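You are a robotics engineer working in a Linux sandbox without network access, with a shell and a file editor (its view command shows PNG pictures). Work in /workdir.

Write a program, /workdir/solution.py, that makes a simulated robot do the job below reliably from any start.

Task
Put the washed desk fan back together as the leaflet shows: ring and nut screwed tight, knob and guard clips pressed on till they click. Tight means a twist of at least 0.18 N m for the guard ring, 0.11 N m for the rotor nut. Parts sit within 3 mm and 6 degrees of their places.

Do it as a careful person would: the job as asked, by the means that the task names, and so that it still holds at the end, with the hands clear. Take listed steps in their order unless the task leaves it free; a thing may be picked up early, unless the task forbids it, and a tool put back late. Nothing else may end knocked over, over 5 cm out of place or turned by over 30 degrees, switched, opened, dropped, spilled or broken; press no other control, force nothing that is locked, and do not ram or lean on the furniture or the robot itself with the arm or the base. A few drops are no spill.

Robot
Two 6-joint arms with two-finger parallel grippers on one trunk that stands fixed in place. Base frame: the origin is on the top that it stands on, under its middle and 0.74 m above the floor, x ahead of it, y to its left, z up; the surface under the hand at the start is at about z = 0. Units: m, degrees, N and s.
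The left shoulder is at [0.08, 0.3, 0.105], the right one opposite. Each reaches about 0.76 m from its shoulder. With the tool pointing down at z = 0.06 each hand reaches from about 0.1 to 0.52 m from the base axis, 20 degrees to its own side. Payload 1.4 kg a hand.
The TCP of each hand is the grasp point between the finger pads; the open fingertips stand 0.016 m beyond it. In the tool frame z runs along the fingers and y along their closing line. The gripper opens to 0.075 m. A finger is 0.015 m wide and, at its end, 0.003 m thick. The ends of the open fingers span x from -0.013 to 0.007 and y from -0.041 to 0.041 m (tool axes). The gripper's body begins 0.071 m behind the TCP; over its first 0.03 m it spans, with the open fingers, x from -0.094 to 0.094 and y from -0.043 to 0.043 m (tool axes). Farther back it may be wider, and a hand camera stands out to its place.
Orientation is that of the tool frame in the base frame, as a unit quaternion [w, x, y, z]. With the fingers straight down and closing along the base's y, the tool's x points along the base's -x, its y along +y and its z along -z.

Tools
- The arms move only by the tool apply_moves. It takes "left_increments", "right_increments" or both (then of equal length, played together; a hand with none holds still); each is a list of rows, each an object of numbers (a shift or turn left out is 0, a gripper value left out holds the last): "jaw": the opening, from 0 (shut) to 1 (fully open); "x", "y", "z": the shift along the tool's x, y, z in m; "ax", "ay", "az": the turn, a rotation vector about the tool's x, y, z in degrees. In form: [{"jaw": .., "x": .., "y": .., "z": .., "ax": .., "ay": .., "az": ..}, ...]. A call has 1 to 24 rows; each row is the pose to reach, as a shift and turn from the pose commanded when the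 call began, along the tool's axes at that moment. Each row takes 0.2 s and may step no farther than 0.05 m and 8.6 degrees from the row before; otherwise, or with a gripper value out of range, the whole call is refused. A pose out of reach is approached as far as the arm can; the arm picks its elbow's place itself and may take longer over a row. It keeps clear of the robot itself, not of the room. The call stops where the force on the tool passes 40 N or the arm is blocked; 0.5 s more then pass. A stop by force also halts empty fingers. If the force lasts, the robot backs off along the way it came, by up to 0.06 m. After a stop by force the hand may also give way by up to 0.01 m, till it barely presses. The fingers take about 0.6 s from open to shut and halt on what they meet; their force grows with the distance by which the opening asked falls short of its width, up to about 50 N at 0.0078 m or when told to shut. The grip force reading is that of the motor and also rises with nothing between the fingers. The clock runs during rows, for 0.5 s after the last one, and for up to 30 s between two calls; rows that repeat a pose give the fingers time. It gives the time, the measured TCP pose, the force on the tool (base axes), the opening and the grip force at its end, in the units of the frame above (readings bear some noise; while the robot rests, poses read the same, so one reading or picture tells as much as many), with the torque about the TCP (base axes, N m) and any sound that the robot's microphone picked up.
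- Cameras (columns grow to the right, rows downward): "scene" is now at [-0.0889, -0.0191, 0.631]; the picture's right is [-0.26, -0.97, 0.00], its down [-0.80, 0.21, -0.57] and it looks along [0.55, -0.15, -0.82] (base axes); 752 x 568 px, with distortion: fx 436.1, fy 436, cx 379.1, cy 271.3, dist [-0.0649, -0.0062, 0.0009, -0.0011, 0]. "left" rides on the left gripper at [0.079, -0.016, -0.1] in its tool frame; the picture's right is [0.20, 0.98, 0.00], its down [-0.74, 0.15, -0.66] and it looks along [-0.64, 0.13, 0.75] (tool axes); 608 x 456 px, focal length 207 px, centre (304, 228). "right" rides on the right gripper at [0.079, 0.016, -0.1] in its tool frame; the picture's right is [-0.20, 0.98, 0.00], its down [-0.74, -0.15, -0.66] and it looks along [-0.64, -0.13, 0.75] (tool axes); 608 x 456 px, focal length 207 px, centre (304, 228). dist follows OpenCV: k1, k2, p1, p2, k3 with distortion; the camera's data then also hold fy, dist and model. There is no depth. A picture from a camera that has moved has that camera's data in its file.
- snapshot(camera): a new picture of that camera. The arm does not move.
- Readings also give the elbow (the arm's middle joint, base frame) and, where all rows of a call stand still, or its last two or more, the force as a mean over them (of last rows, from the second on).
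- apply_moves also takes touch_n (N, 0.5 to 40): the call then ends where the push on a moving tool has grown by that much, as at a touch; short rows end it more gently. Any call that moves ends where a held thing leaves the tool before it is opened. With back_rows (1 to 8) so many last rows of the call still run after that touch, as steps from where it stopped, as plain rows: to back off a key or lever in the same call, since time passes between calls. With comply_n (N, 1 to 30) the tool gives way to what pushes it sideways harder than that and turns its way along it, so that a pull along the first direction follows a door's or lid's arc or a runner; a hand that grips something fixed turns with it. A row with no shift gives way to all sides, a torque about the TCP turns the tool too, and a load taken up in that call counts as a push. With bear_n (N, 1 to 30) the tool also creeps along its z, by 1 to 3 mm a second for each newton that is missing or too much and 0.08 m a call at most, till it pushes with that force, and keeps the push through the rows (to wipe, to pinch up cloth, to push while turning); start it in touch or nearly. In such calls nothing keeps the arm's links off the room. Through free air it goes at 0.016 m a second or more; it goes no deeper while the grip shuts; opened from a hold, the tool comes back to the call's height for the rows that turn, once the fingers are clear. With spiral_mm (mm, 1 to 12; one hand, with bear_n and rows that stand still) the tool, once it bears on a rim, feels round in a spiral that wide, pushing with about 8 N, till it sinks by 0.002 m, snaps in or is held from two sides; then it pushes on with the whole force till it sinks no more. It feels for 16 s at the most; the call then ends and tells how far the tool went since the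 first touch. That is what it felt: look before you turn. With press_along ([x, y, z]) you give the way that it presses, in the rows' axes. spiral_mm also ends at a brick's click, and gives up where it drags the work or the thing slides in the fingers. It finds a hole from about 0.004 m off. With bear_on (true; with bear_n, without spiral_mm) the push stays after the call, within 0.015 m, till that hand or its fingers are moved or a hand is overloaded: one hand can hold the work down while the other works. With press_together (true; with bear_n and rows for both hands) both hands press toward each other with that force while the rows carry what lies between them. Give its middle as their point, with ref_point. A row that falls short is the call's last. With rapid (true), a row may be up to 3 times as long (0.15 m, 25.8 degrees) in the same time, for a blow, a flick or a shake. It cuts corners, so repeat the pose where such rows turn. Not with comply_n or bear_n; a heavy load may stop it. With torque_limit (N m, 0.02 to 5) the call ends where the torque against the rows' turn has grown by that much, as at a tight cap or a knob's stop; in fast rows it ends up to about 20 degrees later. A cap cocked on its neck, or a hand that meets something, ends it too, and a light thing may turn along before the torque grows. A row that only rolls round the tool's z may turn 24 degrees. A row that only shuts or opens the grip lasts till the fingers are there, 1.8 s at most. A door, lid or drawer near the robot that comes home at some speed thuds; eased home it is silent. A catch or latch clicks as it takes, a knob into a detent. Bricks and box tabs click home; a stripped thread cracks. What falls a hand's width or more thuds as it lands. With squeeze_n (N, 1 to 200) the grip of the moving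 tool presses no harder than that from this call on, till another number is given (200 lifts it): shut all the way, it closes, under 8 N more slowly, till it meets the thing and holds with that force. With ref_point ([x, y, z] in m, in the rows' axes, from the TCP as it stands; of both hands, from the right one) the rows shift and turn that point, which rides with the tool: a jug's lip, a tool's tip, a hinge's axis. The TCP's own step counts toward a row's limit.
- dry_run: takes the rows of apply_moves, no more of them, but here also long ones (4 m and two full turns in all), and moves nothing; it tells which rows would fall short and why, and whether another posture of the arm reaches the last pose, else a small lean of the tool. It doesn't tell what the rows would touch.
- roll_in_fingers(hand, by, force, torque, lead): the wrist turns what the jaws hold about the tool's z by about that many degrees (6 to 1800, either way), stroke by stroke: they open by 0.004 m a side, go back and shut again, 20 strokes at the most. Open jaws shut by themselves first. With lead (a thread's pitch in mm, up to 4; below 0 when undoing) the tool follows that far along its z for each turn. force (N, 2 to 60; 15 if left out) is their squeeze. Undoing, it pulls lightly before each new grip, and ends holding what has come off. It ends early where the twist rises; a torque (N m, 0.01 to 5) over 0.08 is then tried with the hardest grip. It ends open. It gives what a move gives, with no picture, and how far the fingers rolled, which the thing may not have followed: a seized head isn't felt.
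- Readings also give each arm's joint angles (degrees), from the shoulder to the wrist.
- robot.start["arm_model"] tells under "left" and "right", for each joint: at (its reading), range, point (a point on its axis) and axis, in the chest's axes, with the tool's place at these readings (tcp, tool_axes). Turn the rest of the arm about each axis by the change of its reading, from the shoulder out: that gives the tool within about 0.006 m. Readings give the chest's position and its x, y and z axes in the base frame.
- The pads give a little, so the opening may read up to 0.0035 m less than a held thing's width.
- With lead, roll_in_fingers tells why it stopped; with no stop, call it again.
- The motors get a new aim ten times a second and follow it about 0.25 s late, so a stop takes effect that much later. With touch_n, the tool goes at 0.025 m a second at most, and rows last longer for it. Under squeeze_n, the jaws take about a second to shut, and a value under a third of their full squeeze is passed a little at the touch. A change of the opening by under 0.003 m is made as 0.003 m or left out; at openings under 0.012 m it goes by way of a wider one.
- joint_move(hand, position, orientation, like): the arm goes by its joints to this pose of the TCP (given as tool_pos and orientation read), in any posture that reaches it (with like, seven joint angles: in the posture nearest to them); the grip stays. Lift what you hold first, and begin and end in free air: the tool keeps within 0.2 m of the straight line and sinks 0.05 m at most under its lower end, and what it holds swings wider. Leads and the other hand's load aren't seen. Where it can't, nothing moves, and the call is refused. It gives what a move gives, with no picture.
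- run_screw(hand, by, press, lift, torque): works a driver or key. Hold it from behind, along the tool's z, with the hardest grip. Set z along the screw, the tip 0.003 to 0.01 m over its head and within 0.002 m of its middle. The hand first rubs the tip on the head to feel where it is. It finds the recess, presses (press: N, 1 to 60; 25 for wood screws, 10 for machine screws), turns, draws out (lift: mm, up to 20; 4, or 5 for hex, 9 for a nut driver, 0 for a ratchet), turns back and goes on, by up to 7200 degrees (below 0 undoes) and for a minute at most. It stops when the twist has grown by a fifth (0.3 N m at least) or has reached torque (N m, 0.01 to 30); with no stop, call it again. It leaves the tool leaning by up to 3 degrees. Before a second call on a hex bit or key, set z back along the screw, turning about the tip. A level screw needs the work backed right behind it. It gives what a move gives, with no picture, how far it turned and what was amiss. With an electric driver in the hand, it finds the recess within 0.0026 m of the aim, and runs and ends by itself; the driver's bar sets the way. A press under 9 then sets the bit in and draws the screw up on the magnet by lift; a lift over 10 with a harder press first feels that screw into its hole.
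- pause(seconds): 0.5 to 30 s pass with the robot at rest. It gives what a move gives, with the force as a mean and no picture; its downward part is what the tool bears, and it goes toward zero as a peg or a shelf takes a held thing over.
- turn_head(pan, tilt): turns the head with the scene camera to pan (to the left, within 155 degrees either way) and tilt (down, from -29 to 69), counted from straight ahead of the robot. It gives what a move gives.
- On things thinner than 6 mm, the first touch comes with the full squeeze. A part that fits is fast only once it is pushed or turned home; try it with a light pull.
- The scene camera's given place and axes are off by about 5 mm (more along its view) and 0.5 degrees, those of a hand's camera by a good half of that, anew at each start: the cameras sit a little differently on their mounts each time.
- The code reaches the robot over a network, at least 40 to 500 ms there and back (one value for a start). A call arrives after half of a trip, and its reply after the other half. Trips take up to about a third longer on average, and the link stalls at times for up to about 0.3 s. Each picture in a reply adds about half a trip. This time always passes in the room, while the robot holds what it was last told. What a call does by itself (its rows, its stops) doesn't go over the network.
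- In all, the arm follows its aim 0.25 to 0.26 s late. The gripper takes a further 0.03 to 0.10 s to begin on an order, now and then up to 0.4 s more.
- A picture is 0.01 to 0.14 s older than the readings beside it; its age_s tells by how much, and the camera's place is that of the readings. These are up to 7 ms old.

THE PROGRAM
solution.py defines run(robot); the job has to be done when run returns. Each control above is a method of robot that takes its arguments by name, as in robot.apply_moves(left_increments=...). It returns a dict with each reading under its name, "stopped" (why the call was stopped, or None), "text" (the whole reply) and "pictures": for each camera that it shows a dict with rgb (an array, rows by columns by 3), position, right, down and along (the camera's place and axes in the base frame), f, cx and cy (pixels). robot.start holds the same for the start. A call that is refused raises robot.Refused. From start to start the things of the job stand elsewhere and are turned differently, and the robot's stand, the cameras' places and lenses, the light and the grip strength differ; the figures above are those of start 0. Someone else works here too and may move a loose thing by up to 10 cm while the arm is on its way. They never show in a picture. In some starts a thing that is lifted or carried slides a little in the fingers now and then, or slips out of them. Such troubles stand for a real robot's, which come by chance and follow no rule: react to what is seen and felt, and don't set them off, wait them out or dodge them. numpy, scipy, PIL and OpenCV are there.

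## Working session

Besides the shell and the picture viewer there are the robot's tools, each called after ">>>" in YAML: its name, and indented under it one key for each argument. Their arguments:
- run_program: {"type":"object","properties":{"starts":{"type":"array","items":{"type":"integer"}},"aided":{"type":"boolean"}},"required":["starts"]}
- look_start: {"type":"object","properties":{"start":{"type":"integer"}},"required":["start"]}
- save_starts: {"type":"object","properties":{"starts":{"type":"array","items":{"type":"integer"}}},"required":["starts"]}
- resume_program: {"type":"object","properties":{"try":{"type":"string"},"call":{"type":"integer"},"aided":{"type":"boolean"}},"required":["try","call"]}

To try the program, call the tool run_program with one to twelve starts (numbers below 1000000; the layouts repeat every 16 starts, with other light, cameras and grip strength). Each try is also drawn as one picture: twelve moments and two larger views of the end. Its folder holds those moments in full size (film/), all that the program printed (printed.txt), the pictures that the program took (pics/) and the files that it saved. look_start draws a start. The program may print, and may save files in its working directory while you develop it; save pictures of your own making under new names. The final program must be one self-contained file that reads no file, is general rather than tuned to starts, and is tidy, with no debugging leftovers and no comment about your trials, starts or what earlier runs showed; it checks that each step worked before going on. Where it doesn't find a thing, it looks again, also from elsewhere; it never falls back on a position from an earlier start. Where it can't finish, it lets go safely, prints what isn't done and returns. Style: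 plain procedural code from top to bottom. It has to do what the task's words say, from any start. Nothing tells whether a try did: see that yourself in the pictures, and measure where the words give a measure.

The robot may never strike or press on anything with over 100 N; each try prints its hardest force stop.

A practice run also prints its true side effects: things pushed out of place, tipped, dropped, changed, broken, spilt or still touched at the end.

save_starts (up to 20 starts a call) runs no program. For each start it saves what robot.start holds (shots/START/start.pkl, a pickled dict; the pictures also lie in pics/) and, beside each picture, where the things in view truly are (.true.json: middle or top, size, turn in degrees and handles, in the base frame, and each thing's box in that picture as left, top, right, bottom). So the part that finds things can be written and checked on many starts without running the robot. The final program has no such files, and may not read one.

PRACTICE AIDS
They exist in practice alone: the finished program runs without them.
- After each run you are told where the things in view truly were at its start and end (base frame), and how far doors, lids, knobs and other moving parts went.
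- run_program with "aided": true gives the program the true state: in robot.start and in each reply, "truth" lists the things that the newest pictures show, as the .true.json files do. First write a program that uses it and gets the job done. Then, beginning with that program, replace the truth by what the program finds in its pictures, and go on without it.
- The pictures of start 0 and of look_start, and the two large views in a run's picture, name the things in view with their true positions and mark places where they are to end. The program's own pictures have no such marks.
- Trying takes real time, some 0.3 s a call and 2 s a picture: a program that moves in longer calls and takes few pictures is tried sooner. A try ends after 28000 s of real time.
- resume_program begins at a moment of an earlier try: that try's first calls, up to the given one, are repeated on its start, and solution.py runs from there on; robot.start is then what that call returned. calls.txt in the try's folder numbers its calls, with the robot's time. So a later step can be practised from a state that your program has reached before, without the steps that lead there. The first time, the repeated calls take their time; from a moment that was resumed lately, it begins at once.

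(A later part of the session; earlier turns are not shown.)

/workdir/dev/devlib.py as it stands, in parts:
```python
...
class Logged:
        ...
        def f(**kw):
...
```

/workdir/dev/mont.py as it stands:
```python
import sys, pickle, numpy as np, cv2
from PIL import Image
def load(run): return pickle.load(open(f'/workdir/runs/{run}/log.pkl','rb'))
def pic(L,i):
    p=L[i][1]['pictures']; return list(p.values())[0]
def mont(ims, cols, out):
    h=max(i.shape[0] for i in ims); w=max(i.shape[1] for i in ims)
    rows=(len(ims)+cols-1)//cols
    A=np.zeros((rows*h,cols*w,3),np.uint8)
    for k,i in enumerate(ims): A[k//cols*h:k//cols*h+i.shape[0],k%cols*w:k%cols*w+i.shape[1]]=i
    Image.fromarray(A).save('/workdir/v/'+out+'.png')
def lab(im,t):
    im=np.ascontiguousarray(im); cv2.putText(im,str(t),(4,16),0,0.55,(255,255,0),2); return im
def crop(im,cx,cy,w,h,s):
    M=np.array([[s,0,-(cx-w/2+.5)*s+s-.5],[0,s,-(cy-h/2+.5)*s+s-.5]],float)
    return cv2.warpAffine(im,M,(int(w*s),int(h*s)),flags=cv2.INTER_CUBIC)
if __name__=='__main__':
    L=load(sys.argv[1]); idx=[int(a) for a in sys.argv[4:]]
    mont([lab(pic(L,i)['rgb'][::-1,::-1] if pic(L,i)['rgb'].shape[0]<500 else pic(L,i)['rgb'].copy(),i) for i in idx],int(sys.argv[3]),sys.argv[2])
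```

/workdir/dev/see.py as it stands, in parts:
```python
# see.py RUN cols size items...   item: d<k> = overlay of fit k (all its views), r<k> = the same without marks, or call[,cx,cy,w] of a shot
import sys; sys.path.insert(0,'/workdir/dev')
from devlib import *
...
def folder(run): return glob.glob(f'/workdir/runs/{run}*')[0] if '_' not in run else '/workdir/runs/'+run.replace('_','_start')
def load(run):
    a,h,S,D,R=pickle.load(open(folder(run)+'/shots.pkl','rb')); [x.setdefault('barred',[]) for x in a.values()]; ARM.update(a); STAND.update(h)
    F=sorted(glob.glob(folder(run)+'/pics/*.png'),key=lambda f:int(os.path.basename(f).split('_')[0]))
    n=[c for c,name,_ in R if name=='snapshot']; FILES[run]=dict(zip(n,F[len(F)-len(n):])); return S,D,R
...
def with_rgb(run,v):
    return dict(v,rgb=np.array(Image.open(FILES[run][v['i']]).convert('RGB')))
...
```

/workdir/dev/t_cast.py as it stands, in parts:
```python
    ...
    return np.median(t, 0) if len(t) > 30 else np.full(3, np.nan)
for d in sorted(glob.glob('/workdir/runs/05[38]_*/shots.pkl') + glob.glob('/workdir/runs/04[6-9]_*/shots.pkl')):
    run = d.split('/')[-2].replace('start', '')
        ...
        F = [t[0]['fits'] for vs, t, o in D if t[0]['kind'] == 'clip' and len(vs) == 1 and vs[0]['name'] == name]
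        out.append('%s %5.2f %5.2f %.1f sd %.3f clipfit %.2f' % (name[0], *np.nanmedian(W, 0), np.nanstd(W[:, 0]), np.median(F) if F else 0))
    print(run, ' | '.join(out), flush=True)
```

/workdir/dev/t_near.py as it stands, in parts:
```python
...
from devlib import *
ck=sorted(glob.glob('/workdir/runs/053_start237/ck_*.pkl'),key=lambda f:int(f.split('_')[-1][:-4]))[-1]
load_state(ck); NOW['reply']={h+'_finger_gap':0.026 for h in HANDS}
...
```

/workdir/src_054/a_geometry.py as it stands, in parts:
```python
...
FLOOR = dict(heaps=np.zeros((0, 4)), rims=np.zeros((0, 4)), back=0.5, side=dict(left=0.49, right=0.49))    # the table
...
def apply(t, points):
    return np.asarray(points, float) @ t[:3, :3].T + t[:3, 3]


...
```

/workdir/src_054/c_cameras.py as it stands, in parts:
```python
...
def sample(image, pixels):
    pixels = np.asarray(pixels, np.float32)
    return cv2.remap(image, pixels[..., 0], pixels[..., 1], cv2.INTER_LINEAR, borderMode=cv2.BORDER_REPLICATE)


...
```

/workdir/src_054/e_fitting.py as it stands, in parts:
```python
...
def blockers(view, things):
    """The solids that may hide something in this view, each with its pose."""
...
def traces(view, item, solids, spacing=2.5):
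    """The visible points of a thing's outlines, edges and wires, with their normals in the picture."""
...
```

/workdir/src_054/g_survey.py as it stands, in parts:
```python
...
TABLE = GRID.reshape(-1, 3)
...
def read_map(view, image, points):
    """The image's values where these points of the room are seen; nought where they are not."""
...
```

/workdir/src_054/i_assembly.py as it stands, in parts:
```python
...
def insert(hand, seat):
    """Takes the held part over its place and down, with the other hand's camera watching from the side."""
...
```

View /workdir/v/a.png

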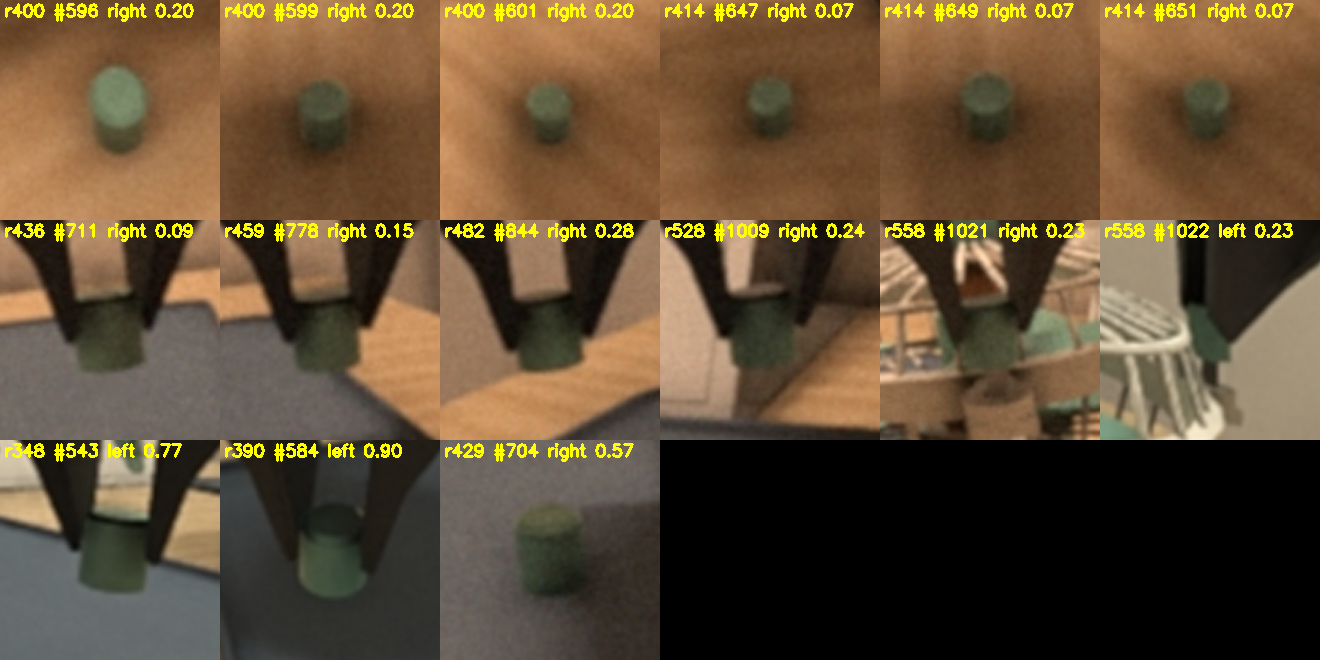

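```bash
cd /workdir && cat > dev/t_cast3.py <<'E'
import sys; sys.path.insert(0,'/workdir/dev')
from see import *
def tones(v):
    log = np.log(cv2.GaussianBlur(v['rgb'].astype(np.float32), (0, 0), 1) + 6)
    return np.stack([log[..., 0] - log[..., 1], log[..., 2] - log[..., 1], log[..., 1]], -1)
for d in sorted(glob.glob('/workdir/runs/05[38]_*/shots.pkl') + glob.glob('/workdir/runs/04[89]_*/shots.pkl')):
    run = d.split('/')[-2].replace('start', '')
    try: S, D, R = load(run); ck = pickle.load(open(min(glob.glob(folder(run) + '/ck_*.pkl'), key=lambda f: int(f.split('ck_')[1][:-4])), 'rb'))
    except Exception as e: continue
    FLOOR.update(ck[4]); tray = TABLE[FLOOR['tray'].ravel() > 0.02][::7]; wood = TABLE[(FLOOR['wood'].ravel() > 0.02) & (TABLE[:, 0] < 0.5) & (np.abs(TABLE[:, 1]) < 0.5)][::7]
    out = []
    for name in ('left', 'right'):
        V = [with_rgb(run, v) for k, v in S.items() if v['name'] == name and k < 45]
        T = [tones(v) for v in V]
        get = lambda P: np.median([np.median(x[x[:, 2] > 0], 0) for x in (read_map(v, t, P) for v, t in zip(V, T)) if (x[:, 2] > 0).sum() > 30], 0)
        grip = np.median([np.median(t[390:440, 230:330].reshape(-1, 3), 0) for t in T], 0)
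        C = []
        for vs, t, o in D:
            if t[0]['kind'] == 'clip' and len(vs) == 1 and vs[0]['name'] == name and t[0]['fits'] > 0.08 and t[0]['pose'][2, 3] > 0.025 and len(C) < 12:
                v = with_rgb(run, vs[0]); C.append(read_map(v, tones(v), apply(t[0]['pose'], [[0, 0, 0.008]]))[0])
        out.append('%s wood %5.2f %5.2f tray %5.2f %5.2f %.1f grip %5.2f %5.2f clip %s' % (name[0], *get(wood)[:2], *get(tray), *grip[:2], '%5.2f %5.2f' % tuple(np.median(C, 0)[:2]) if C else ' ' * 11))
    print(run, ' | '.join(out), flush=True)
E
OMP_NUM_THREADS=1 python dev/t_cast3.py 2>&1 | tail -70
```

```text
048_163 l wood  0.20 -0.33 tray  0.01 -0.06 4.6 grip  0.17 -0.23 clip -0.13 -0.22 | r wood -0.01 -0.33 tray  0.01 -0.07 4.5 grip  0.20 -0.26 clip -0.10 -0.29
048_164 l wood  0.14 -0.22 tray -0.04  0.00 4.8 grip  0.15 -0.20 clip -0.13 -0.26 | r wood  0.18 -0.32 tray  0.00 -0.10 4.7 grip  0.14 -0.20 clip -0.12 -0.29
048_165 l wood  0.18 -0.27 tray  0.01 -0.04 4.8 grip  0.19 -0.21 clip -0.12 -0.24 | r wood  0.18 -0.28 tray -0.01 -0.10 4.9 grip  0.13 -0.15 clip -0.06 -0.31
048_166 l wood  0.11 -0.22 tray -0.01 -0.07 4.6 grip  0.14 -0.16 clip -0.08 -0.28 | r wood  0.10 -0.21 tray -0.03  0.02 4.6 grip  0.13 -0.16 clip -0.17 -0.19
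048_168 l wood  0.15 -0.23 tray  0.01 -0.03 4.5 grip  0.13 -0.12 clip -0.18 -0.17 | r wood  0.13 -0.27 tray -0.06  0.01 4.6 grip  0.11 -0.18 clip -0.19 -0.20
048_169 l wood  0.15 -0.24 tray -0.02  0.02 4.7 grip  0.15 -0.12 clip -0.11 -0.20 | r wood -0.07 -0.22 tray -0.04  0.04 4.7 grip  0.12 -0.13 clip -0.17 -0.16
048_171 l wood  0.17 -0.28 tray -0.01 -0.05 4.7 grip  0.13 -0.17 clip -0.14 -0.23 | r wood  0.19 -0.28 tray -0.01 -0.02 4.8 grip  0.15 -0.17 clip -0.11 -0.23
048_176 l wood  0.19 -0.31 tray -0.03 -0.06 4.7 grip  0.14 -0.18 clip             | r wood  0.16 -0.29 tray -0.09  0.04 4.7 grip  0.09 -0.14 clip -0.16 -0.18
049_174 l wood  0.13 -0.26 tray -0.05  0.02 4.6 grip  0.15 -0.19 clip -0.14 -0.26 | r wood  0.16 -0.29 tray  0.01 -0.08 4.7 grip  0.17 -0.19 clip -0.05 -0.32
049_180 l wood  0.09 -0.17 tray -0.08  0.05 4.8 grip  0.10 -0.14 clip -0.18 -0.21 | r wood  0.15 -0.27 tray -0.03 -0.03 4.7 grip  0.11 -0.15 clip -0.17 -0.23
049_183 l wood  0.10 -0.23 tray -0.07  0.03 4.9 grip  0.11 -0.15 clip -0.20 -0.19 | r wood  0.14 -0.24 tray -0.04 -0.03 4.9 grip  0.08 -0.11 clip -0.20 -0.14
049_186 l wood  0.16 -0.28 tray  0.04 -0.07 4.7 grip  0.19 -0.21 clip -0.01 -0.33 | r wood  0.02 -0.27 tray -0.08  0.02 4.6 grip  0.10 -0.20 clip -0.25 -0.22
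049_187 l wood  0.16 -0.29 tray -0.02 -0.06 4.7 grip  0.12 -0.18 clip -0.12 -0.27 | r wood  0.15 -0.27 tray -0.06  0.02 4.6 grip  0.11 -0.17 clip -0.19 -0.25
049_192 l wood  0.18 -0.31 tray -0.04 -0.07 4.7 grip  0.13 -0.18 clip             | r wood  0.18 -0.29 tray -0.06  0.01 4.8 grip  0.12 -0.16 clip -0.19 -0.18
053_224 l wood  0.18 -0.27 tray -0.05 -0.04 4.8 grip  0.13 -0.13 clip -0.09 -0.25 | r wood  0.17 -0.24 tray -0.07  0.06 4.7 grip  0.11 -0.11 clip -0.18 -0.16
053_226 l wood  0.17 -0.29 tray -0.03 -0.06 4.8 grip  0.13 -0.17 clip -0.14 -0.22 | r wood  0.05 -0.20 tray -0.06  0.01 4.8 grip  0.12 -0.19 clip -0.16 -0.25
053_227 l wood  0.18 -0.33 tray -0.01 -0.05 4.5 grip  0.15 -0.22 clip -0.15 -0.23 | r wood -0.05 -0.30 tray -0.02 -0.04 4.6 grip  0.15 -0.23 clip -0.09 -0.29
053_230 l wood  0.10 -0.18 tray -0.04 -0.01 4.6 grip  0.11 -0.11 clip -0.15 -0.16 | r wood  0.05 -0.17 tray -0.08  0.06 4.6 grip  0.09 -0.12 clip -0.16 -0.20
053_234 l wood  0.16 -0.31 tray -0.01 -0.08 4.9 grip  0.13 -0.22 clip -0.07 -0.33 | r wood  0.04 -0.23 tray -0.07  0.05 4.7 grip  0.12 -0.17 clip -0.21 -0.21
053_235 l wood  0.15 -0.23 tray -0.03  0.02 4.7 grip  0.11 -0.11 clip -0.16 -0.18 | r wood  0.15 -0.24 tray -0.06  0.04 4.7 grip  0.11 -0.13 clip -0.13 -0.21
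053_237 l wood  0.16 -0.28 tray -0.02 -0.02 4.6 grip  0.17 -0.22 clip             | r wood  0.18 -0.33 tray -0.01 -0.08 4.6 grip  0.13 -0.20 clip            
053_238 l wood  0.13 -0.25 tray -0.05  0.02 4.7 grip  0.14 -0.18 clip -0.15 -0.23 | r wood  0.13 -0.26 tray -0.02 -0.06 4.8 grip  0.13 -0.17 clip -0.11 -0.26
053_239 l wood  0.12 -0.28 tray -0.05 -0.08 4.6 grip  0.12 -0.20 clip -0.14 -0.27 | r wood  0.05 -0.22 tray -0.05 -0.03 4.7 grip  0.10 -0.20 clip -0.11 -0.31
058_237 l wood  0.16 -0.28 tray -0.02 -0.02 4.6 grip  0.17 -0.22 clip -0.12 -0.29 | r wood  0.18 -0.33 tray -0.01 -0.08 4.6 grip  0.13 -0.20 clip -0.16 -0.26
058_265 l wood  0.07 -0.29 tray -0.03 -0.06 4.6 grip  0.12 -0.20 clip -0.15 -0.26 | r wood  0.07 -0.37 tray  0.09 -0.11 4.7 grip  0.28 -0.28 clip -0.01 -0.33
058_271 l wood  0.19 -0.31 tray -0.01 -0.09 4.6 grip  0.15 -0.20 clip -0.05 -0.35 | r wood  0.10 -0.21 tray  0.00 -0.03 4.7 grip  0.17 -0.20 clip -0.09 -0.27
058_281 l wood  0.07 -0.25 tray -0.04 -0.01 4.6 grip  0.11 -0.14 clip -0.12 -0.24 | r wood -0.10 -0.25 tray -0.06  0.01 4.7 grip  0.11 -0.15 clip -0.20 -0.19
058_282 l wood  0.13 -0.29 tray -0.03 -0.06 4.8 grip  0.11 -0.19 clip -0.13 -0.30 | r wood  0.06 -0.26 tray -0.07  0.01 4.7 grip  0.12 -0.21 clip -0.24 -0.20
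058_283 l wood  0.14 -0.31 tray -0.05 -0.06 4.7 grip  0.09 -0.19 clip -0.13 -0.33 | r wood  0.19 -0.34 tray -0.02 -0.04 4.6 grip  0.16 -0.25 clip -0.15 -0.27
058_285 l wood  0.20 -0.31 tray  0.01 -0.04 4.7 grip  0.21 -0.24 clip -0.05 -0.32 | r wood  0.19 -0.33 tray  0.00 -0.10 4.7 grip  0.14 -0.21 clip -0.15 -0.25
058_287 l wood  0.17 -0.23 tray -0.03 -0.00 4.8 grip  0.14 -0.11 clip -0.15 -0.14 | r wood  0.08 -0.15 tray -0.04  0.07 4.8 grip  0.12 -0.09 clip -0.10 -0.22
```

```bash
cd /workdir && cat > dev/t_cast4.py <<'E'
import sys; sys.path.insert(0,'/workdir/dev')
from see import *
def tones(rgb):
    log = np.log(np.asarray(rgb, np.float32) + 6)
    return np.stack([log[..., 0] - log[..., 1], log[..., 2] - log[..., 1], log[..., 1]], -1)
def wood(v):
    t = read_map(v, tones(v['rgb']), TABLE[::23]); t = t[(t[:, 0] > 0.08) & (t[:, 1] < -0.2)]
    return np.median(t, 0) if len(t) > 30 else np.full(3, np.nan)
OUT = []
for d in sorted(glob.glob('/workdir/runs/05[38]_*/shots.pkl') + glob.glob('/workdir/runs/04[89]_*/shots.pkl')):
    run = d.split('/')[-2].replace('start', '')
    try: S, D, R = load(run)
    except Exception as e: continue
    W, Gr = {}, {}
    for name in ('left', 'right', 'scene'):
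        V = [with_rgb(run, v) for k, v in S.items() if v['name'] == name and k < 45]
        W[name] = np.nanmedian([wood(v) for v in V], 0)
        Gr[name] = np.median([np.median(tones(v['rgb'][390:440, 230:330]).reshape(-1, 3), 0) for v in V], 0)
    best = {}
    for k, (vs, t, o) in enumerate(D):
        if t[0]['shape']['folds']: continue
        key = vs[0]['i']
        if key not in best or t[0]['fits'] > D[best[key]][1][0]['fits']: best[key] = k
    for k in best.values():
        vs, t, o = D[k]; item = t[0]
        if item['fits'] < 0.09: continue
        for v in vs:
            v = with_rgb(run, v); sm = cv2.GaussianBlur(v['rgb'].astype(np.float32), (0, 0), 0.6)
            tr = traces(v, item, blockers(v, list(t) + list(o)))
            m = tr['own'] != 0
            if m.sum() < 8: continue
            P, N = tr['pixels'][m][::2], tr['normals'][m][::2]
            OUT.append(dict(run=run, k=k, name=v['name'], kind=item['kind'], z=item['pose'][2, 3], fits=item['fits'], wood=W[v['name']], grip=Gr[v['name']],
                            inner=sample(sm, (P - 2.5 * N)[None])[0], outer=sample(sm, (P + 4 * N)[None])[0]))
pickle.dump(OUT, open('/workdir/dev/colours.pkl', 'wb')); print(len(OUT))
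E
OMP_NUM_THREADS=1 python dev/t_cast4.py 2>&1 | tail -5
cat > dev/t_cast5.py <<'E'
import pickle, numpy as np, cv2
O = pickle.load(open('/workdir/dev/colours.pkl', 'rb'))
def tones(rgb):
    log = np.log(np.asarray(rgb, np.float32) + 6)
    return np.stack([log[..., 0] - log[..., 1], log[..., 2] - log[..., 1]], -1)
rows = []
for bal in (0, 1):
    ims = []
    for kind in ('clip', 'knob', 'nut'):
        H = np.zeros((430, 430, 3), np.float32)
        for o in O:
            if o['kind'] != kind and not (kind == 'nut' and o['kind'] == 'ring'): continue
            G = np.exp([0.19 - o['wood'][0], 0, -0.31 - o['wood'][1]]) ** (1.2 * bal)
            for key, ch in (('inner', 1), ('outer', 0)):
                if key == 'outer' and o['z'] > 0.1 and kind == 'clip' or key == 'outer' and kind == 'knob' and o['z'] > 0.02 and 0: continue
                t = tones(o[key] * G); x = np.clip((t[:, 0] + 0.5) * 300, 0, 429).astype(int); y = np.clip((0.3 - t[:, 1]) * 300, 0, 429).astype(int)
                np.add.at(H, (y, x, 2 if key == 'inner' and o['run'] == '058_265' and o['name'] == 'right' else ch), 1)
        H = cv2.GaussianBlur(H, (0, 0), 1); H[..., 2] *= 8; im = np.uint8(np.clip(np.log1p(H * 3) * 80, 0, 255))
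        for v in np.arange(-0.4, 0.95, 0.2):
            x = int((v + 0.5) * 300); im[::4, x] = 120; cv2.putText(im, '%.1f' % v, (x, 425), 0, 0.4, (255, 255, 255))
        for v in np.arange(0.2, -1.1, -0.2):
            y = int((0.3 - v) * 300); im[y, ::4] = 120; cv2.putText(im, '%.1f' % v, (0, y), 0, 0.4, (255, 255, 255))
        cv2.putText(im, kind + (' balanced' if bal else ''), (250, 15), 0, 0.5, (255, 255, 0)); ims.append(im)
    rows.append(np.hstack(ims))
cv2.imwrite('/workdir/v/a.png', np.vstack(rows)[..., ::-1])
E
python dev/t_cast5.py
```

```text
3526
```

View /workdir/v/a.png

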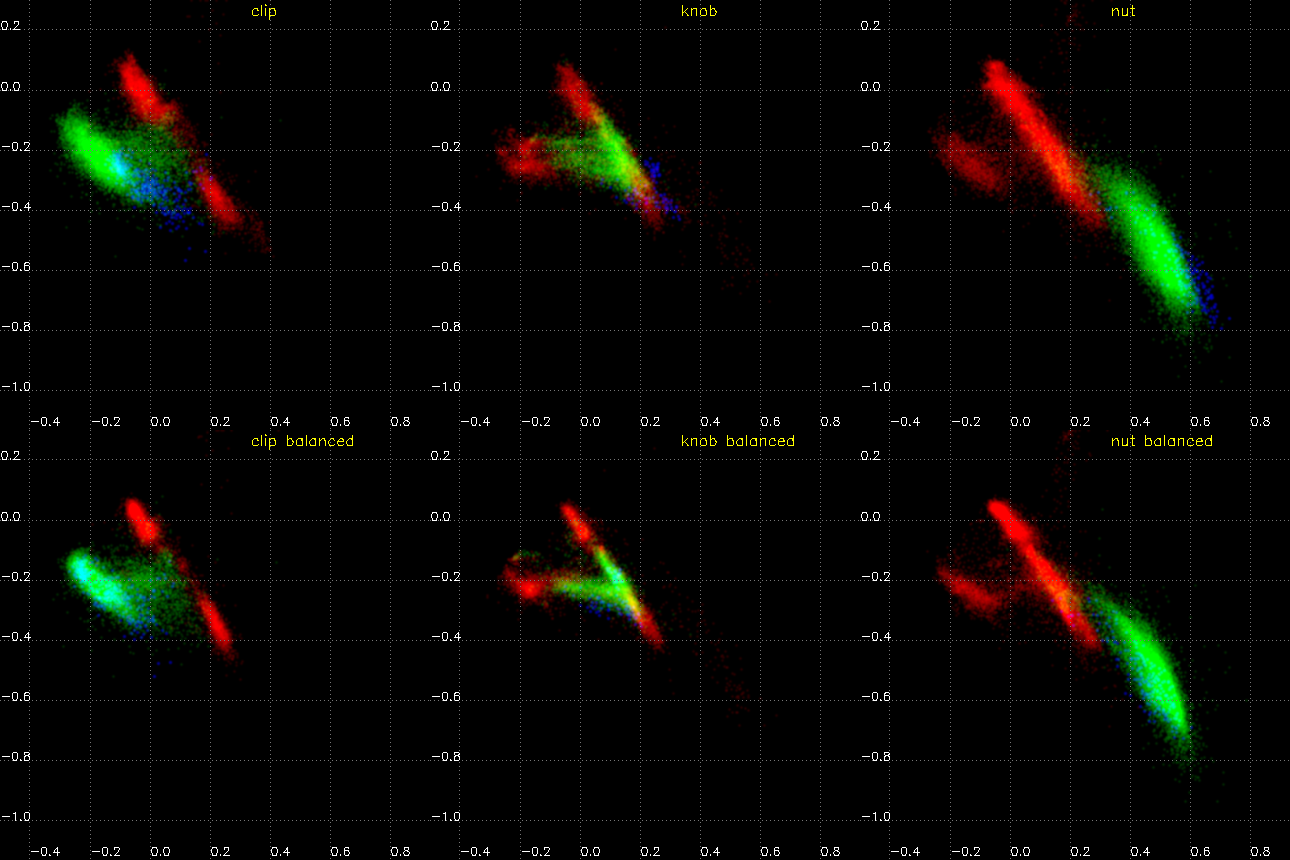

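```bash
cd /workdir && sed -n '233,250p' runs/058_start265/log.txt | cut -c1-260; echo; grep -h -E ">>.*(left the|slid|slip|thud|leaves)" runs/0{48,49,53,58}_*/log.txt | cut -c1-160 | sort | uniq | wc -l; for f in runs/0{47,48,49,53,58}_*/log.txt; do grep -H -B2 -A1 -E ">>.*(left the|slid|slip|thud|leaves)" $f | cut -c6-200; done | head -80
```

```text
[836 1645] choose right clip merit 0.76 tilt 45 aside -85 -2 pinch [ 0.   -0.   12.48]
[842 1660] take right clip f0.44 gap 13.1 grip err [-0.66  0.   -0.59] d475
[844 1663]   load clip f0.31 dgrip [ 1.4  1.3 -1.6 -0.5 13.7  1.1] d482
[845 1663]   >> apply_moves stopped in row 17 (right hand): the held thing left the tool; the commanded pose is now the measured one heard: thud|stopped in row 17 (right hand): the held thing left the tool; the commanded pose is now the measured one
[845 1667] no travel right (197.1 -90.5 200.0 | -42.8 29.9 52.4) INV
[845 1667] TROUBLE no way over the place of the clip
[867 1702] fan (266.8 -5.2 0.5 | 0.1 0.2 -174.0) f0.78 l0.74 d486
[867 1702] found body 0.68 (267 -5) clip 0.74 (506 -288) back 0.55 {'left': np.float64(0.6), 'right': np.float64(0.66)}
[889 1740] found body 0.68 (267 -5) clip 0.77 (500 -285) clip 0.72 (356 -33) clip 0.51 (512 -288) back 0.55 {'left': np.float64(0.6), 'right': np.float64(0.66)}
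[892 1750] no travel left None
[894 1753] fan (266.8 -5.9 1.5 | -0.0 0.1 -174.2) f0.74 l0.75 d490
[894 1753] stray False clip (63.8 68.1 149.9 | -7.7 -5.3 -13.7) f0.07 l0.35 d492
[896 1761] no travel right None
[899 1769] no travel right None
[901 1776] no travel left None
[901 1776] no travel left None
[901 1776] no travel left None
[901 1776] TROUBLE cannot get a close look

3
053_start230/log.txt-[62 127] choose right body merit 0.96 tilt 16 aside 7 -8 pinch [ -0.    -0.   117.42]
053_start230/log.txt-[68 157] take right body f0.89 gap 24.8 grip err [-1.15  0.    1.03] d4
053_start230/log.txt:[69 157]   >> apply_moves stopped in row 7 (right hand): the held thing left the tool; the commanded pose is now the measured one stopped in row 7 (right hand): the held thin
053_start230/log.txt-[69 189] TROUBLE the body met something
058_start265/log.txt-[842 1660] take right clip f0.44 gap 13.1 grip err [-0.66  0.   -0.59] d475
058_start265/log.txt-[844 1663]   load clip f0.31 dgrip [ 1.4  1.3 -1.6 -0.5 13.7  1.1] d482
058_start265/log.txt:[845 1663]   >> apply_moves stopped in row 17 (right hand): the held thing left the tool; the commanded pose is now the measured one heard: thud|stopped in row 17 (right hand
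058_start265/log.txt-[845 1667] no travel right (197.1 -90.5 200.0 | -42.8 29.9 52.4) INV
058_start281/log.txt-[499 1077] choose right front guard merit 0.91 tilt 24 aside -11 9 pinch [ 0.    0.   43.42]
058_start281/log.txt-[506 1089] take right front guard f0.81 gap 42.1 grip err [ 0.35 -0.   -0.29] d251
058_start281/log.txt:[507 1089]   >> apply_moves stopped in row 5 (right hand): the held thing left the tool; the commanded pose is now the measured one stopped in row 5 (right hand): the held th
058_start281/log.txt-[507 1091] TROUBLE cannot lift the front guard
```

```bash
cd /workdir && cat src/f_planning.py; sed -n 1,45p src/a_geometry.py
```

```text
# ---------------------------------------------------------------- planning
# The arms and their loads are balls; what stands on the table is upright posts.

FINGER_BALLS = np.array([(3.5, 1.5, 13.5, 2.5), (-3.5, 1.5, 13.5, 2.5), (4, 2, 9, 3), (-8, 2, 9.5, 3), (3, 3, 4, 4.5),
                         (-11.5, 3, 4, 4.5), (2, 4, -5, 6), (-8, 4, -5, 6), (-18, 4, -5, 6), (-1, 6, -20, 9), (-16, 6, -20, 9),
                         (-30, 6, -21, 9), (-4, 9, -42, 13), (-25, 9, -42, 13), (-47, 9, -42, 13)]) * MM
PALM_BALLS = np.array([*[(x, y, -80, 24) for x in (-10, -45, -80) for y in (-28, 0, 28)], (-44, 0, -115, 42),
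                       (25, 0, -105, 18), (55, 0, -108, 18)]) * MM
LINK = 0.045   # the radius of an arm's links
MAST = np.array([0, 0, 0.05, 0.7])
RIM = 0.011    # the height of the trays


def part(kind):
    return next((t for t in WORLD if t['kind'] == kind), None)


def others_of(*things):
    return [t for t in WORLD if not any(t is u for u in things)]


def missing(kind):
    """How many parts of this kind are still to go on the body."""
    return (4 if kind == 'clip' else 1) - sum(t['kind'] == kind for t in FITTED)


def fan_shape():
    """The body with the parts on it. The rear guard has some play, so once that is on, it alone tells the turn."""
    form = SHAPES['body'] if missing('rear guard') else plain(SHAPES['body'], 0.01)
    for item in FITTED:
        shown = plain(item['shape'], {'knob': 0., 'rotor': 0.01}.get(item['kind'], 1.))
        if item['kind'] == 'front guard':
            shown.update(solids=shown['solids'] + [DOME], wires=item['shape']['wires'])
        form = joined(form, dict(plain(shown), solids=[]) if 'turned' in item else shown, item['seat'])
    return form


def other_hand(hand):
    return HANDS[hand == 'left']


def posts_of(things):
    rows = [MAST]
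    for item in things:
        posts = item['shape']['posts']
        tops = apply(item['pose'], posts[:, [0, 1, 3]])
        grown = posts[:, 2] + (0.008 if lean_of(item['pose']) > 0.5 else 0)
        rows += list(np.c_[tops[:, :2], grown, np.maximum(tops[:, 2], item['pose'][2, 3] + posts[:, 2] * math.sin(lean_of(item['pose'])))])
    return np.array(rows)


def hand_balls(hand, opening):
    finger = FINGER_BALLS + [0, opening / 2, 0, 0]
    return np.vstack([finger, finger * [1, -1, 1, 1], PALM_BALLS, [*ARM[hand]['camera'][:3, 3] + [0.006, 0, -0.005], 0.02]])


def load_balls(hand):
    load = ARM[hand]['load']
    if load is None:
        return np.zeros((0, 4))
    form = load['shape']
    points = np.vstack([form['edges'][::5, 0]] + [s['points'][::3] for s in form['solids']])
    points = points[::1 + len(points) // 90]
    return np.c_[apply(load['grip'], points), np.full(len(points), 2 * MM)]


def arm_balls(hand, q, carried):
    """The balls of an arm at these angles; carried are those that ride with the tool."""
    tool, points, _ = chain(hand, link_angles(hand, q))
    wrist = apply(tool, WRIST)
    links = np.vstack([np.linspace(points[1], points[2], 8)[2:-1], np.linspace(points[2], points[3], 6),
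                       wrist, wrist + 1.5 * (points[4] - wrist)])
    balls = np.vstack([np.c_[apply(tool, carried[:, :3]), carried[:, 3]], np.c_[links, np.full(len(links), LINK)]])
    balls[:, :3] = apply(footing(hand), balls[:, :3])
    return balls


def surroundings(hand, ignore=()):
    """The posts, and the balls of the other arm."""
    other = other_hand(hand)
    posts = np.vstack([posts_of(others_of(*ignore, *[ARM[h]['load'] for h in HANDS])), FLOOR['heaps']])
    carried = np.vstack([hand_balls(other, finger_gap(other)), load_balls(other)])
    return posts, arm_balls(other, ARM[other]['q'], carried)


def ball_room(balls, others):
    return (np.linalg.norm(balls[:, None, :3] - others[:, :3], axis=2) - others[:, 3]).min(1)


def post_room(balls, posts):
    """How far each ball's middle is from the nearest post."""
    across = np.linalg.norm(balls[:, None, :2] - posts[:, :2], axis=2) - posts[:, 2]
    above = balls[:, 2:3] - posts[:, 3]
    return (np.hypot(np.maximum(across, 0), np.maximum(above, 0)) + np.minimum(np.maximum(across, above), 0)).min(1, initial=1.)


def clearance(balls, posts, others, floor=RIM):
    """The least room round these balls. The floor counts for the small ones; the large ones stay above the trays."""
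    x, y, z, radius = balls.T
    shoulders = np.array([(*ARM[h]['point'][0, :2], *rest) for h in HANDS for rest in ((0.04, 0.04), (0.105, 0.055))])
    to_arm = np.minimum(ball_room(balls, others), np.where(radius < LINK, ball_room(balls, shoulders), 1.)) - 0.01
    to_leaflet = (FLOOR['back'] - x) * 0.91 + np.minimum(z, 0.4) * 0.42
    to_sides = np.minimum(FLOOR['side']['left'] - y, FLOOR['side']['right'] + y)
    to_floor = z - np.where(radius > 7 * MM, RIM, floor)
    return float((np.minimum.reduce([post_room(balls, posts), to_arm, to_leaflet, to_sides, to_floor]) - radius).min())


def roomy(hand, q, room=0.012):
    return q is not None and clearance(arm_balls(hand, q, hand_balls(hand, finger_gap(hand))), *surroundings(hand)) > room


def posture(hand, point, heading, tilt, offset=(0, 0, 0)):
    """Motor angles with this offset from the TCP at the point; the fingers lean farther out if they must."""
    for extra in range(0, 60, 3):
        axes = hand_axes(heading, tilt + extra * DEG)
        q = motor_angles(hand, pose(point - axes @ np.array(offset, float), axes))
        if margin(hand, q) > 3 * DEG:
            return q
    return None


def ways_out(hand, q):
    """Postures above this one, from which the arm may swing."""
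    tool = true_tool(hand, q)
    place, side = tool[:3, 3], bearing(hand, tool[:3, 3])
    heading, tilt = heading_of(tool), tilt_of(tool)
    found = [q]
    for height in (0.12, 0.18, 0.24, 0.3, 0.36):
        if height > place[2] + 0.02:
            found.append(posture(hand, np.append(place[:2], height), side + wrap(heading - side) * (1 if height < 0.2 else 0.5), tilt))
    for height in (0.2, 0.28, 0.36):
        found.append(posture(hand, around(hand, side, min(0.22, reach(hand, place)), height), side, 0.3))
    return [q for q in found if q is not None]


def route(hand, goal):
    """Corners of a path to these motor angles that keeps clear of everything, or None."""
    start, room = ARM[hand]['q'], surroundings(hand)
    carried = np.vstack([hand_balls(hand, finger_gap(hand)), load_balls(hand)])
    free = lambda q: clearance(arm_balls(hand, q, carried), *room)
    at_start, at_goal, least = free(start), free(goal), min(margin(hand, start), margin(hand, goal), 2 * DEG) - 2 * DEG
    length = lambda a, b: norm((a - b) * [0.4, 0.45, 0.35, 0.2, 0.15, 0.06])
    known = {}

    def passable(a, b, wide):
        key = a.tobytes(), b.tobytes(), wide
        if key not in known:
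            steps = np.linspace(a, b, 2 + int(length(a, b) / 0.012))[1:]
            known[key] = all(free(q) > min(wide, at_start - 0.003 + 0.2 * length(q, start), at_goal - 0.003 + 0.2 * length(q, goal))
                             and margin(hand, q) > least for q in steps[np.argsort(np.arange(len(steps)) % 4, kind='stable')])
        return known[key]

    first, last = ways_out(hand, start), ways_out(hand, goal)
    ways = [[start, a, b, goal] for a in first for b in last]
    ways += [[start, a, c, d, b, goal] for a in first[1:3] for c in first[-3:] for d in last[-3:] for b in last[1:3]]
    for wide, count in ((0.025, 0), (0.012, 0), (0.012, 30), (0.005, 30)):
        draws = np.random.default_rng(0).normal((start + goal) / 2, 0.3 + np.abs(start - goal) / 2, (8 * count, 6))
        detours = [[start, a, c, b, goal] for c in [c for c in draws if margin(hand, c) > 0.1 and free(c) > 0.03][:count]
                   for a in first[:3] for b in last[:3]]
        for way in sorted(ways + detours, key=lambda way: sum(map(length, way, way[1:]))):
            legs = [(a, b) for a, b in zip(way, way[1:]) if a is not b]
            if all(passable(a, b, wide) for a, b in legs):
                return [start] + [b for _, b in legs]
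    return None


def travel(hand, goal):
    corners = route(hand, goal) if goal is not None else None
    return corners is not None and drive(hand, paced(hand, corners, 0.025 if ARM[hand]['load'] else 0.035), learn=True)


def parked(hand):
    """A posture out of the other arm's way, as far to the side as there is room."""
    for angle in np.radians((60, 45, 30, 15)) * (1 if hand == 'left' else -1):
        q = posture(hand, around(hand, angle, 0.19, 0.26), angle, 0.5)
        balls = arm_balls(hand, q, hand_balls(hand, FULL_GAP))
        if (np.abs(balls[:, 1]) + balls[:, 3]).max() < FLOOR['side'][hand] - 0.02:
            break
    return q


def park(hand):
    return norm(parked(hand) - ARM[hand]['q']) < 4 * DEG or travel(hand, parked(hand))
"""Puts the washed desk fan back together in the order of its leaflet."""
import math

import cv2
import numpy as np
from scipy import ndimage, sparse
from scipy.linalg import block_diag
from scipy.sparse.csgraph import connected_components
from scipy.spatial import ConvexHull
from scipy.spatial.transform import Rotation

HANDS = ('left', 'right')
UP = np.array([0., 0., 1.])
MM = 0.001
DEG = math.pi / 180
FULL_GAP = 0.075
NOW = {}    # the robot, its newest readings and what it has heard
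ARM = {}    # per hand: joint model, calibration, command, load
WORLD = []  # the fan's body and its loose parts, where they were last seen
FITTED = []  # the parts that are on the body
FLOOR = dict(heaps=np.zeros((0, 4)), rims=np.zeros((0, 4)), back=0.5, side=dict(left=0.49, right=0.49))    # the table
STAND = dict(pose=np.eye(4), head=np.eye(4))    # the robot's stand on the table; the head camera's mount


# ---------------------------------------------------------------- geometry
# A pose is a 4 x 4 matrix. Angles are in radians unless a name says otherwise.

def skew(v):
    return np.array([[0, -v[2], v[1]], [v[2], 0, -v[0]], [-v[1], v[0], 0]], float)


def rot(v):
    angle = math.sqrt(v[0] * v[0] + v[1] * v[1] + v[2] * v[2])
    k = skew(v)
    if angle < 1e-9:
        return np.eye(3) + k
    return np.eye(3) + math.sin(angle) / angle * k + (1 - math.cos(angle)) / angle ** 2 * k @ k


def rotvec(r):
    v = np.array([r[2, 1] - r[1, 2], r[0, 2] - r[2, 0], r[1, 0] - r[0, 1]]) / 2
    sin, cos = math.sqrt(v @ v), (r[0, 0] + r[1, 1] + r[2, 2] - 1) / 2
    if cos < -0.95:
        return Rotation.from_matrix(r).as_rotvec()
    return v if sin < 1e-9 else v * math.atan2(sin, cos) / sin
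```

```bash
cd /workdir && n=$(grep -n "does not click" runs/058_start285/log.txt | head -1 | cut -d: -f1); sed -n "$((n-28)),$((n+42))p" runs/058_start285/log.txt | cut -c1-175
```

```text
[631 1328] CK ('clip',) cpu 123
[639 1349]   rim at 29
[639 1349] examine left clip (215.9 298.0 -0.5 | 0.4 -1.1 -4.2) f0.74 T(220 298 0 | tilt 0 yaw -55) d335
[639 1349] choose left clip merit 0.66 tilt 32 aside -85 -18 pinch [ 0.   -0.   12.27]
[649 1370] take left clip f0.67 gap 13.3 grip err [ 0.55  0.   -0.58] d336
[651 1372]   load clip f0.93 dgrip [-0.6 -0.1 -0.   0.  -1.5 -0. ] d337
[654 1386] watch right True dist 277
[654 1386] line_up (71.7 -72.0 167.0 | -0.0 0.0 -150.1)
[656 1386]   load clip f0.90 dgrip [ 0.2  0.  -0.  -0.   0.2  0. ] rel (75.3 -72.0 183.0 | -0.0 -0.6 -150.0) w0.74 fan f0.72 l0.84 ERR 0.2 0.1 0.5 tilt 1 d342
[663 1394]   load clip f0.73 dgrip [-0.1  0.   0.   0.  -0.2  0. ] rel (75.0 -73.8 174.5 | 0.5 0.6 -150.6) w0.73 fan f0.69 l0.76 ERR 1.1 0.2 -0.0 tilt 0 d347
[664 1399]   dip 13.0 True [-3.0, 1.6, 2.6]
[666 1399]   load clip f0.84 dgrip [-0.   0.   0.3 -0.   0.2  0. ] rel (71.2 -70.8 164.3 | -1.6 -4.2 -150.6) w0.76 fan f0.72 l0.82 ERR 0.7 0.5 -0.2 tilt 5 d352
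[667 1401]   press 3 8 True [-0.2, 0.2, 8.2] z 182.6
[668 1403]   press 8 13 True [-2.1, 0.9, 7.8] z 175.9
[669 1404]   press 13 4 True [-1.1, 1.4, 3.9] z 176.2
[671 1404]   load clip f0.87 dgrip [ 0.4 -0.1 -0.7 -0.   0.2  0. ] rel (72.2 -72.7 158.1 | -2.4 -5.4 -150.9) w0.61 fan f0.70 l0.81 ERR 0.5 -0.4 0.5 tilt 7 d357
[672 1407]   press 3 6 True [-0.9, 1.6, 8.5] z 176.7
[673 1408]   press 6 9 True [-1.9, 0.1, 9.1] z 176.2
[674 1410]   press 9 12 True [-2.2, 1.9, 11.5] z 175.6
[675 1411]   press 12 15 True [-1.1, 2.7, 15.6] z 175.3
[676 1412]   press 15 18 True [-3.6, 2.0, 15.5] z 175.1
[677 1414]   press 18 21 True [-5.9, 2.7, 19.6] z 175.0
[678 1415]   press 21 24 True [-2.8, 3.9, 22.3] z 173.5
[679 1416]   press 24 27 True [-4.3, 2.8, 25.6] z 173.0
[680 1418]   press 27 30 True [-6.1, 3.0, 29.7] z 172.6
[681 1419]   press 30 33 True [-7.2, 4.6, 29.1] z 172.4
[682 1420]   press 33 36 True [-5.6, 3.2, 34.3] z 172.2
[683 1422]   press 0 0 True [-2.0, -0.7, 2.0] z 176.5
[683 1422] TROUBLE the clip does not click
[705 1466] fan (263.2 142.2 -0.6 | 0.1 -0.2 179.8) f0.78 l0.74 d361
[705 1466] found body 0.76 (263 142) clip 0.87 (260 462) clip 0.82 (332 -219) back 0.55 {'left': np.float64(0.76), 'right': 0.49}
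[725 1504] found body 0.76 (263 142) clip 0.91 (260 462) clip 0.88 (332 -222) clip 0.36 (287 762) back 0.55 {'left': np.float64(0.9), 'right': 0.49}
[725 1504] no travel right None
[730 1517] fan (260.6 143.6 2.6 | 0.4 0.5 179.9) f0.76 l0.52 d365
[730 1517] stray True clip (71.3 -72.5 157.2 | -3.5 0.7 -145.1) f0.87 l0.35 d367
[732 1524] choose left clip merit 0.72 tilt 33 aside -12 -18 pinch [-0.   -0.   12.38]
[732 1524] choose right clip none
[738 1536]   >> apply_moves None heard: snap
[738 1538] TROUBLE missed the clip
[738 1538] take failed f0.77 gap 0.0 d369
[758 1574] fan (262.9 142.0 -0.5 | 0.1 -0.2 179.7) f0.78 l0.72 d373
[758 1574] found body 0.76 (263 142) clip 0.87 (257 462) clip 0.84 (332 -219) back 0.55 {'left': np.float64(0.9), 'right': 0.49}
[778 1611] found body 0.76 (263 142) clip 0.92 (257 462) clip 0.88 (332 -222) back 0.55 {'left': np.float64(0.9), 'right': 0.49}
[778 1611] no travel right None
[783 1625] fan (260.6 143.6 2.7 | 0.5 0.5 179.8) f0.75 l0.56 d377
[783 1625] stray True clip (71.1 -72.6 157.7 | -3.3 1.4 -155.2) f0.91 l0.35 d379
[783 1625] fan (260.6 143.5 2.6 | 0.4 0.4 179.8) f0.74 l0.59 d383
[783 1625] inspect True clip (71.3 -71.9 157.7 | -0.6 0.2 -150.1) f0.90 l0.35 T(196 214 157 | tilt 0 yaw -19) T(267 142 0 | tilt 0 yaw -180) d384
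[783 1625] ===== mount clip
[783 1625] CK ('clip',) cpu 147
[791 1646]   rim at 36
[791 1646] examine left clip (256.7 459.4 4.5 | 1.9 -0.6 0.3) f0.82 T(261 461 5 | tilt 0 yaw -66) d394
[791 1646] choose left clip merit 0.64 tilt 18 aside 1 -0 pinch [ 0.   -0.   11.42]
[799 1661] take left clip f0.86 gap 13.5 grip err [0.37 0.   0.35] d395
[801 1664]   load clip f0.77 dgrip [-0.1 -0.1 -0.3  0.   1.3 -0. ] d396
[804 1676] watch right True dist 229
[804 1676] line_up (-70.8 71.2 167.0 | -0.0 0.0 99.9)
[806 1676]   load clip f0.91 dgrip [-0.3  0.   0.2  0.  -0.4 -0. ] rel (-67.9 68.8 182.4 | 0.1 0.1 99.7) w0.90 fan f0.73 l0.77 ERR 0.1 -1.3 -0.1 tilt 1 d401
[813 1685]   load clip f0.85 dgrip [ 0.5 -0.  -0.4 -0.   0.6  0. ] rel (-68.8 69.4 171.3 | -1.1 -1.3 100.5) w0.72 fan f0.65 l0.79 ERR 0.1 -1.5 -0.2 tilt 2 d406
[819 1691]   load clip f0.70 dgrip [-0.   0.2  0.5 -0.2  5.7 -0.6] rel (-69.9 69.9 173.0 | -4.3 -5.1 100.7) w0.84 fan f0.69 l0.79 ERR -0.6 -0.5 -0.6 tilt 1 d412
[825 1698]   load clip f0.82 dgrip [ 0.7 -0.3 -1.2  0.  -2.9 -0.6] rel (-68.3 69.8 171.3 | 2.3 2.2 101.5) w0.62 fan f0.63 l0.72 ERR 1.0 -1.5 -0.2 tilt 6 d422
[828 1702]   load clip f0.85 dgrip [-0.2 -0.   0.2  0.  -1.1 -0. ] rel (-69.7 70.5 173.9 | 1.7 1.9 100.8) w0.64 fan f0.64 l0.67 ERR 0.6 -1.7 0.4 tilt 4 d427
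[829 1706]   dip 12.5 True [-0.5, 1.4, 1.5]
[831 1706]   load clip f0.82 dgrip [-0.4  0.   0.2  0.  -1.  -0. ] rel (-70.5 71.7 164.8 | 1.3 1.3 100.7) w0.71 fan f0.64 l0.69 ERR 0.6 -1.5 0.3 tilt 3 d432
[832 1708]   press 3 8 True [2.3, -1.1, 4.8] z 179.1
[833 1710]   press 8 13 True [2.4, -1.5, 10.6] z 177.9
[834 1711]   press 13 4 True [1.0, -0.2, 3.3] z 179.3
[836 1711]   load clip f0.54 dgrip [-0.4  0.   0.7  0.  -0.2 -0. ] rel (-69.4 71.1 158.0 | 0.6 0.2 100.7) w0.62 fan f0.63 l0.76 ERR 0.6 -0.9 -0.5 tilt 1 d442
[837 1714]   press 3 6 True [3.4, -2.2, 7.5] z 179.2
[838 1716]   press 6 9 True [0.1, -0.8, 7.1] z 178.6
[839 1717]   press 9 12 True [0.2, -0.9, 9.7] z 177.9
```

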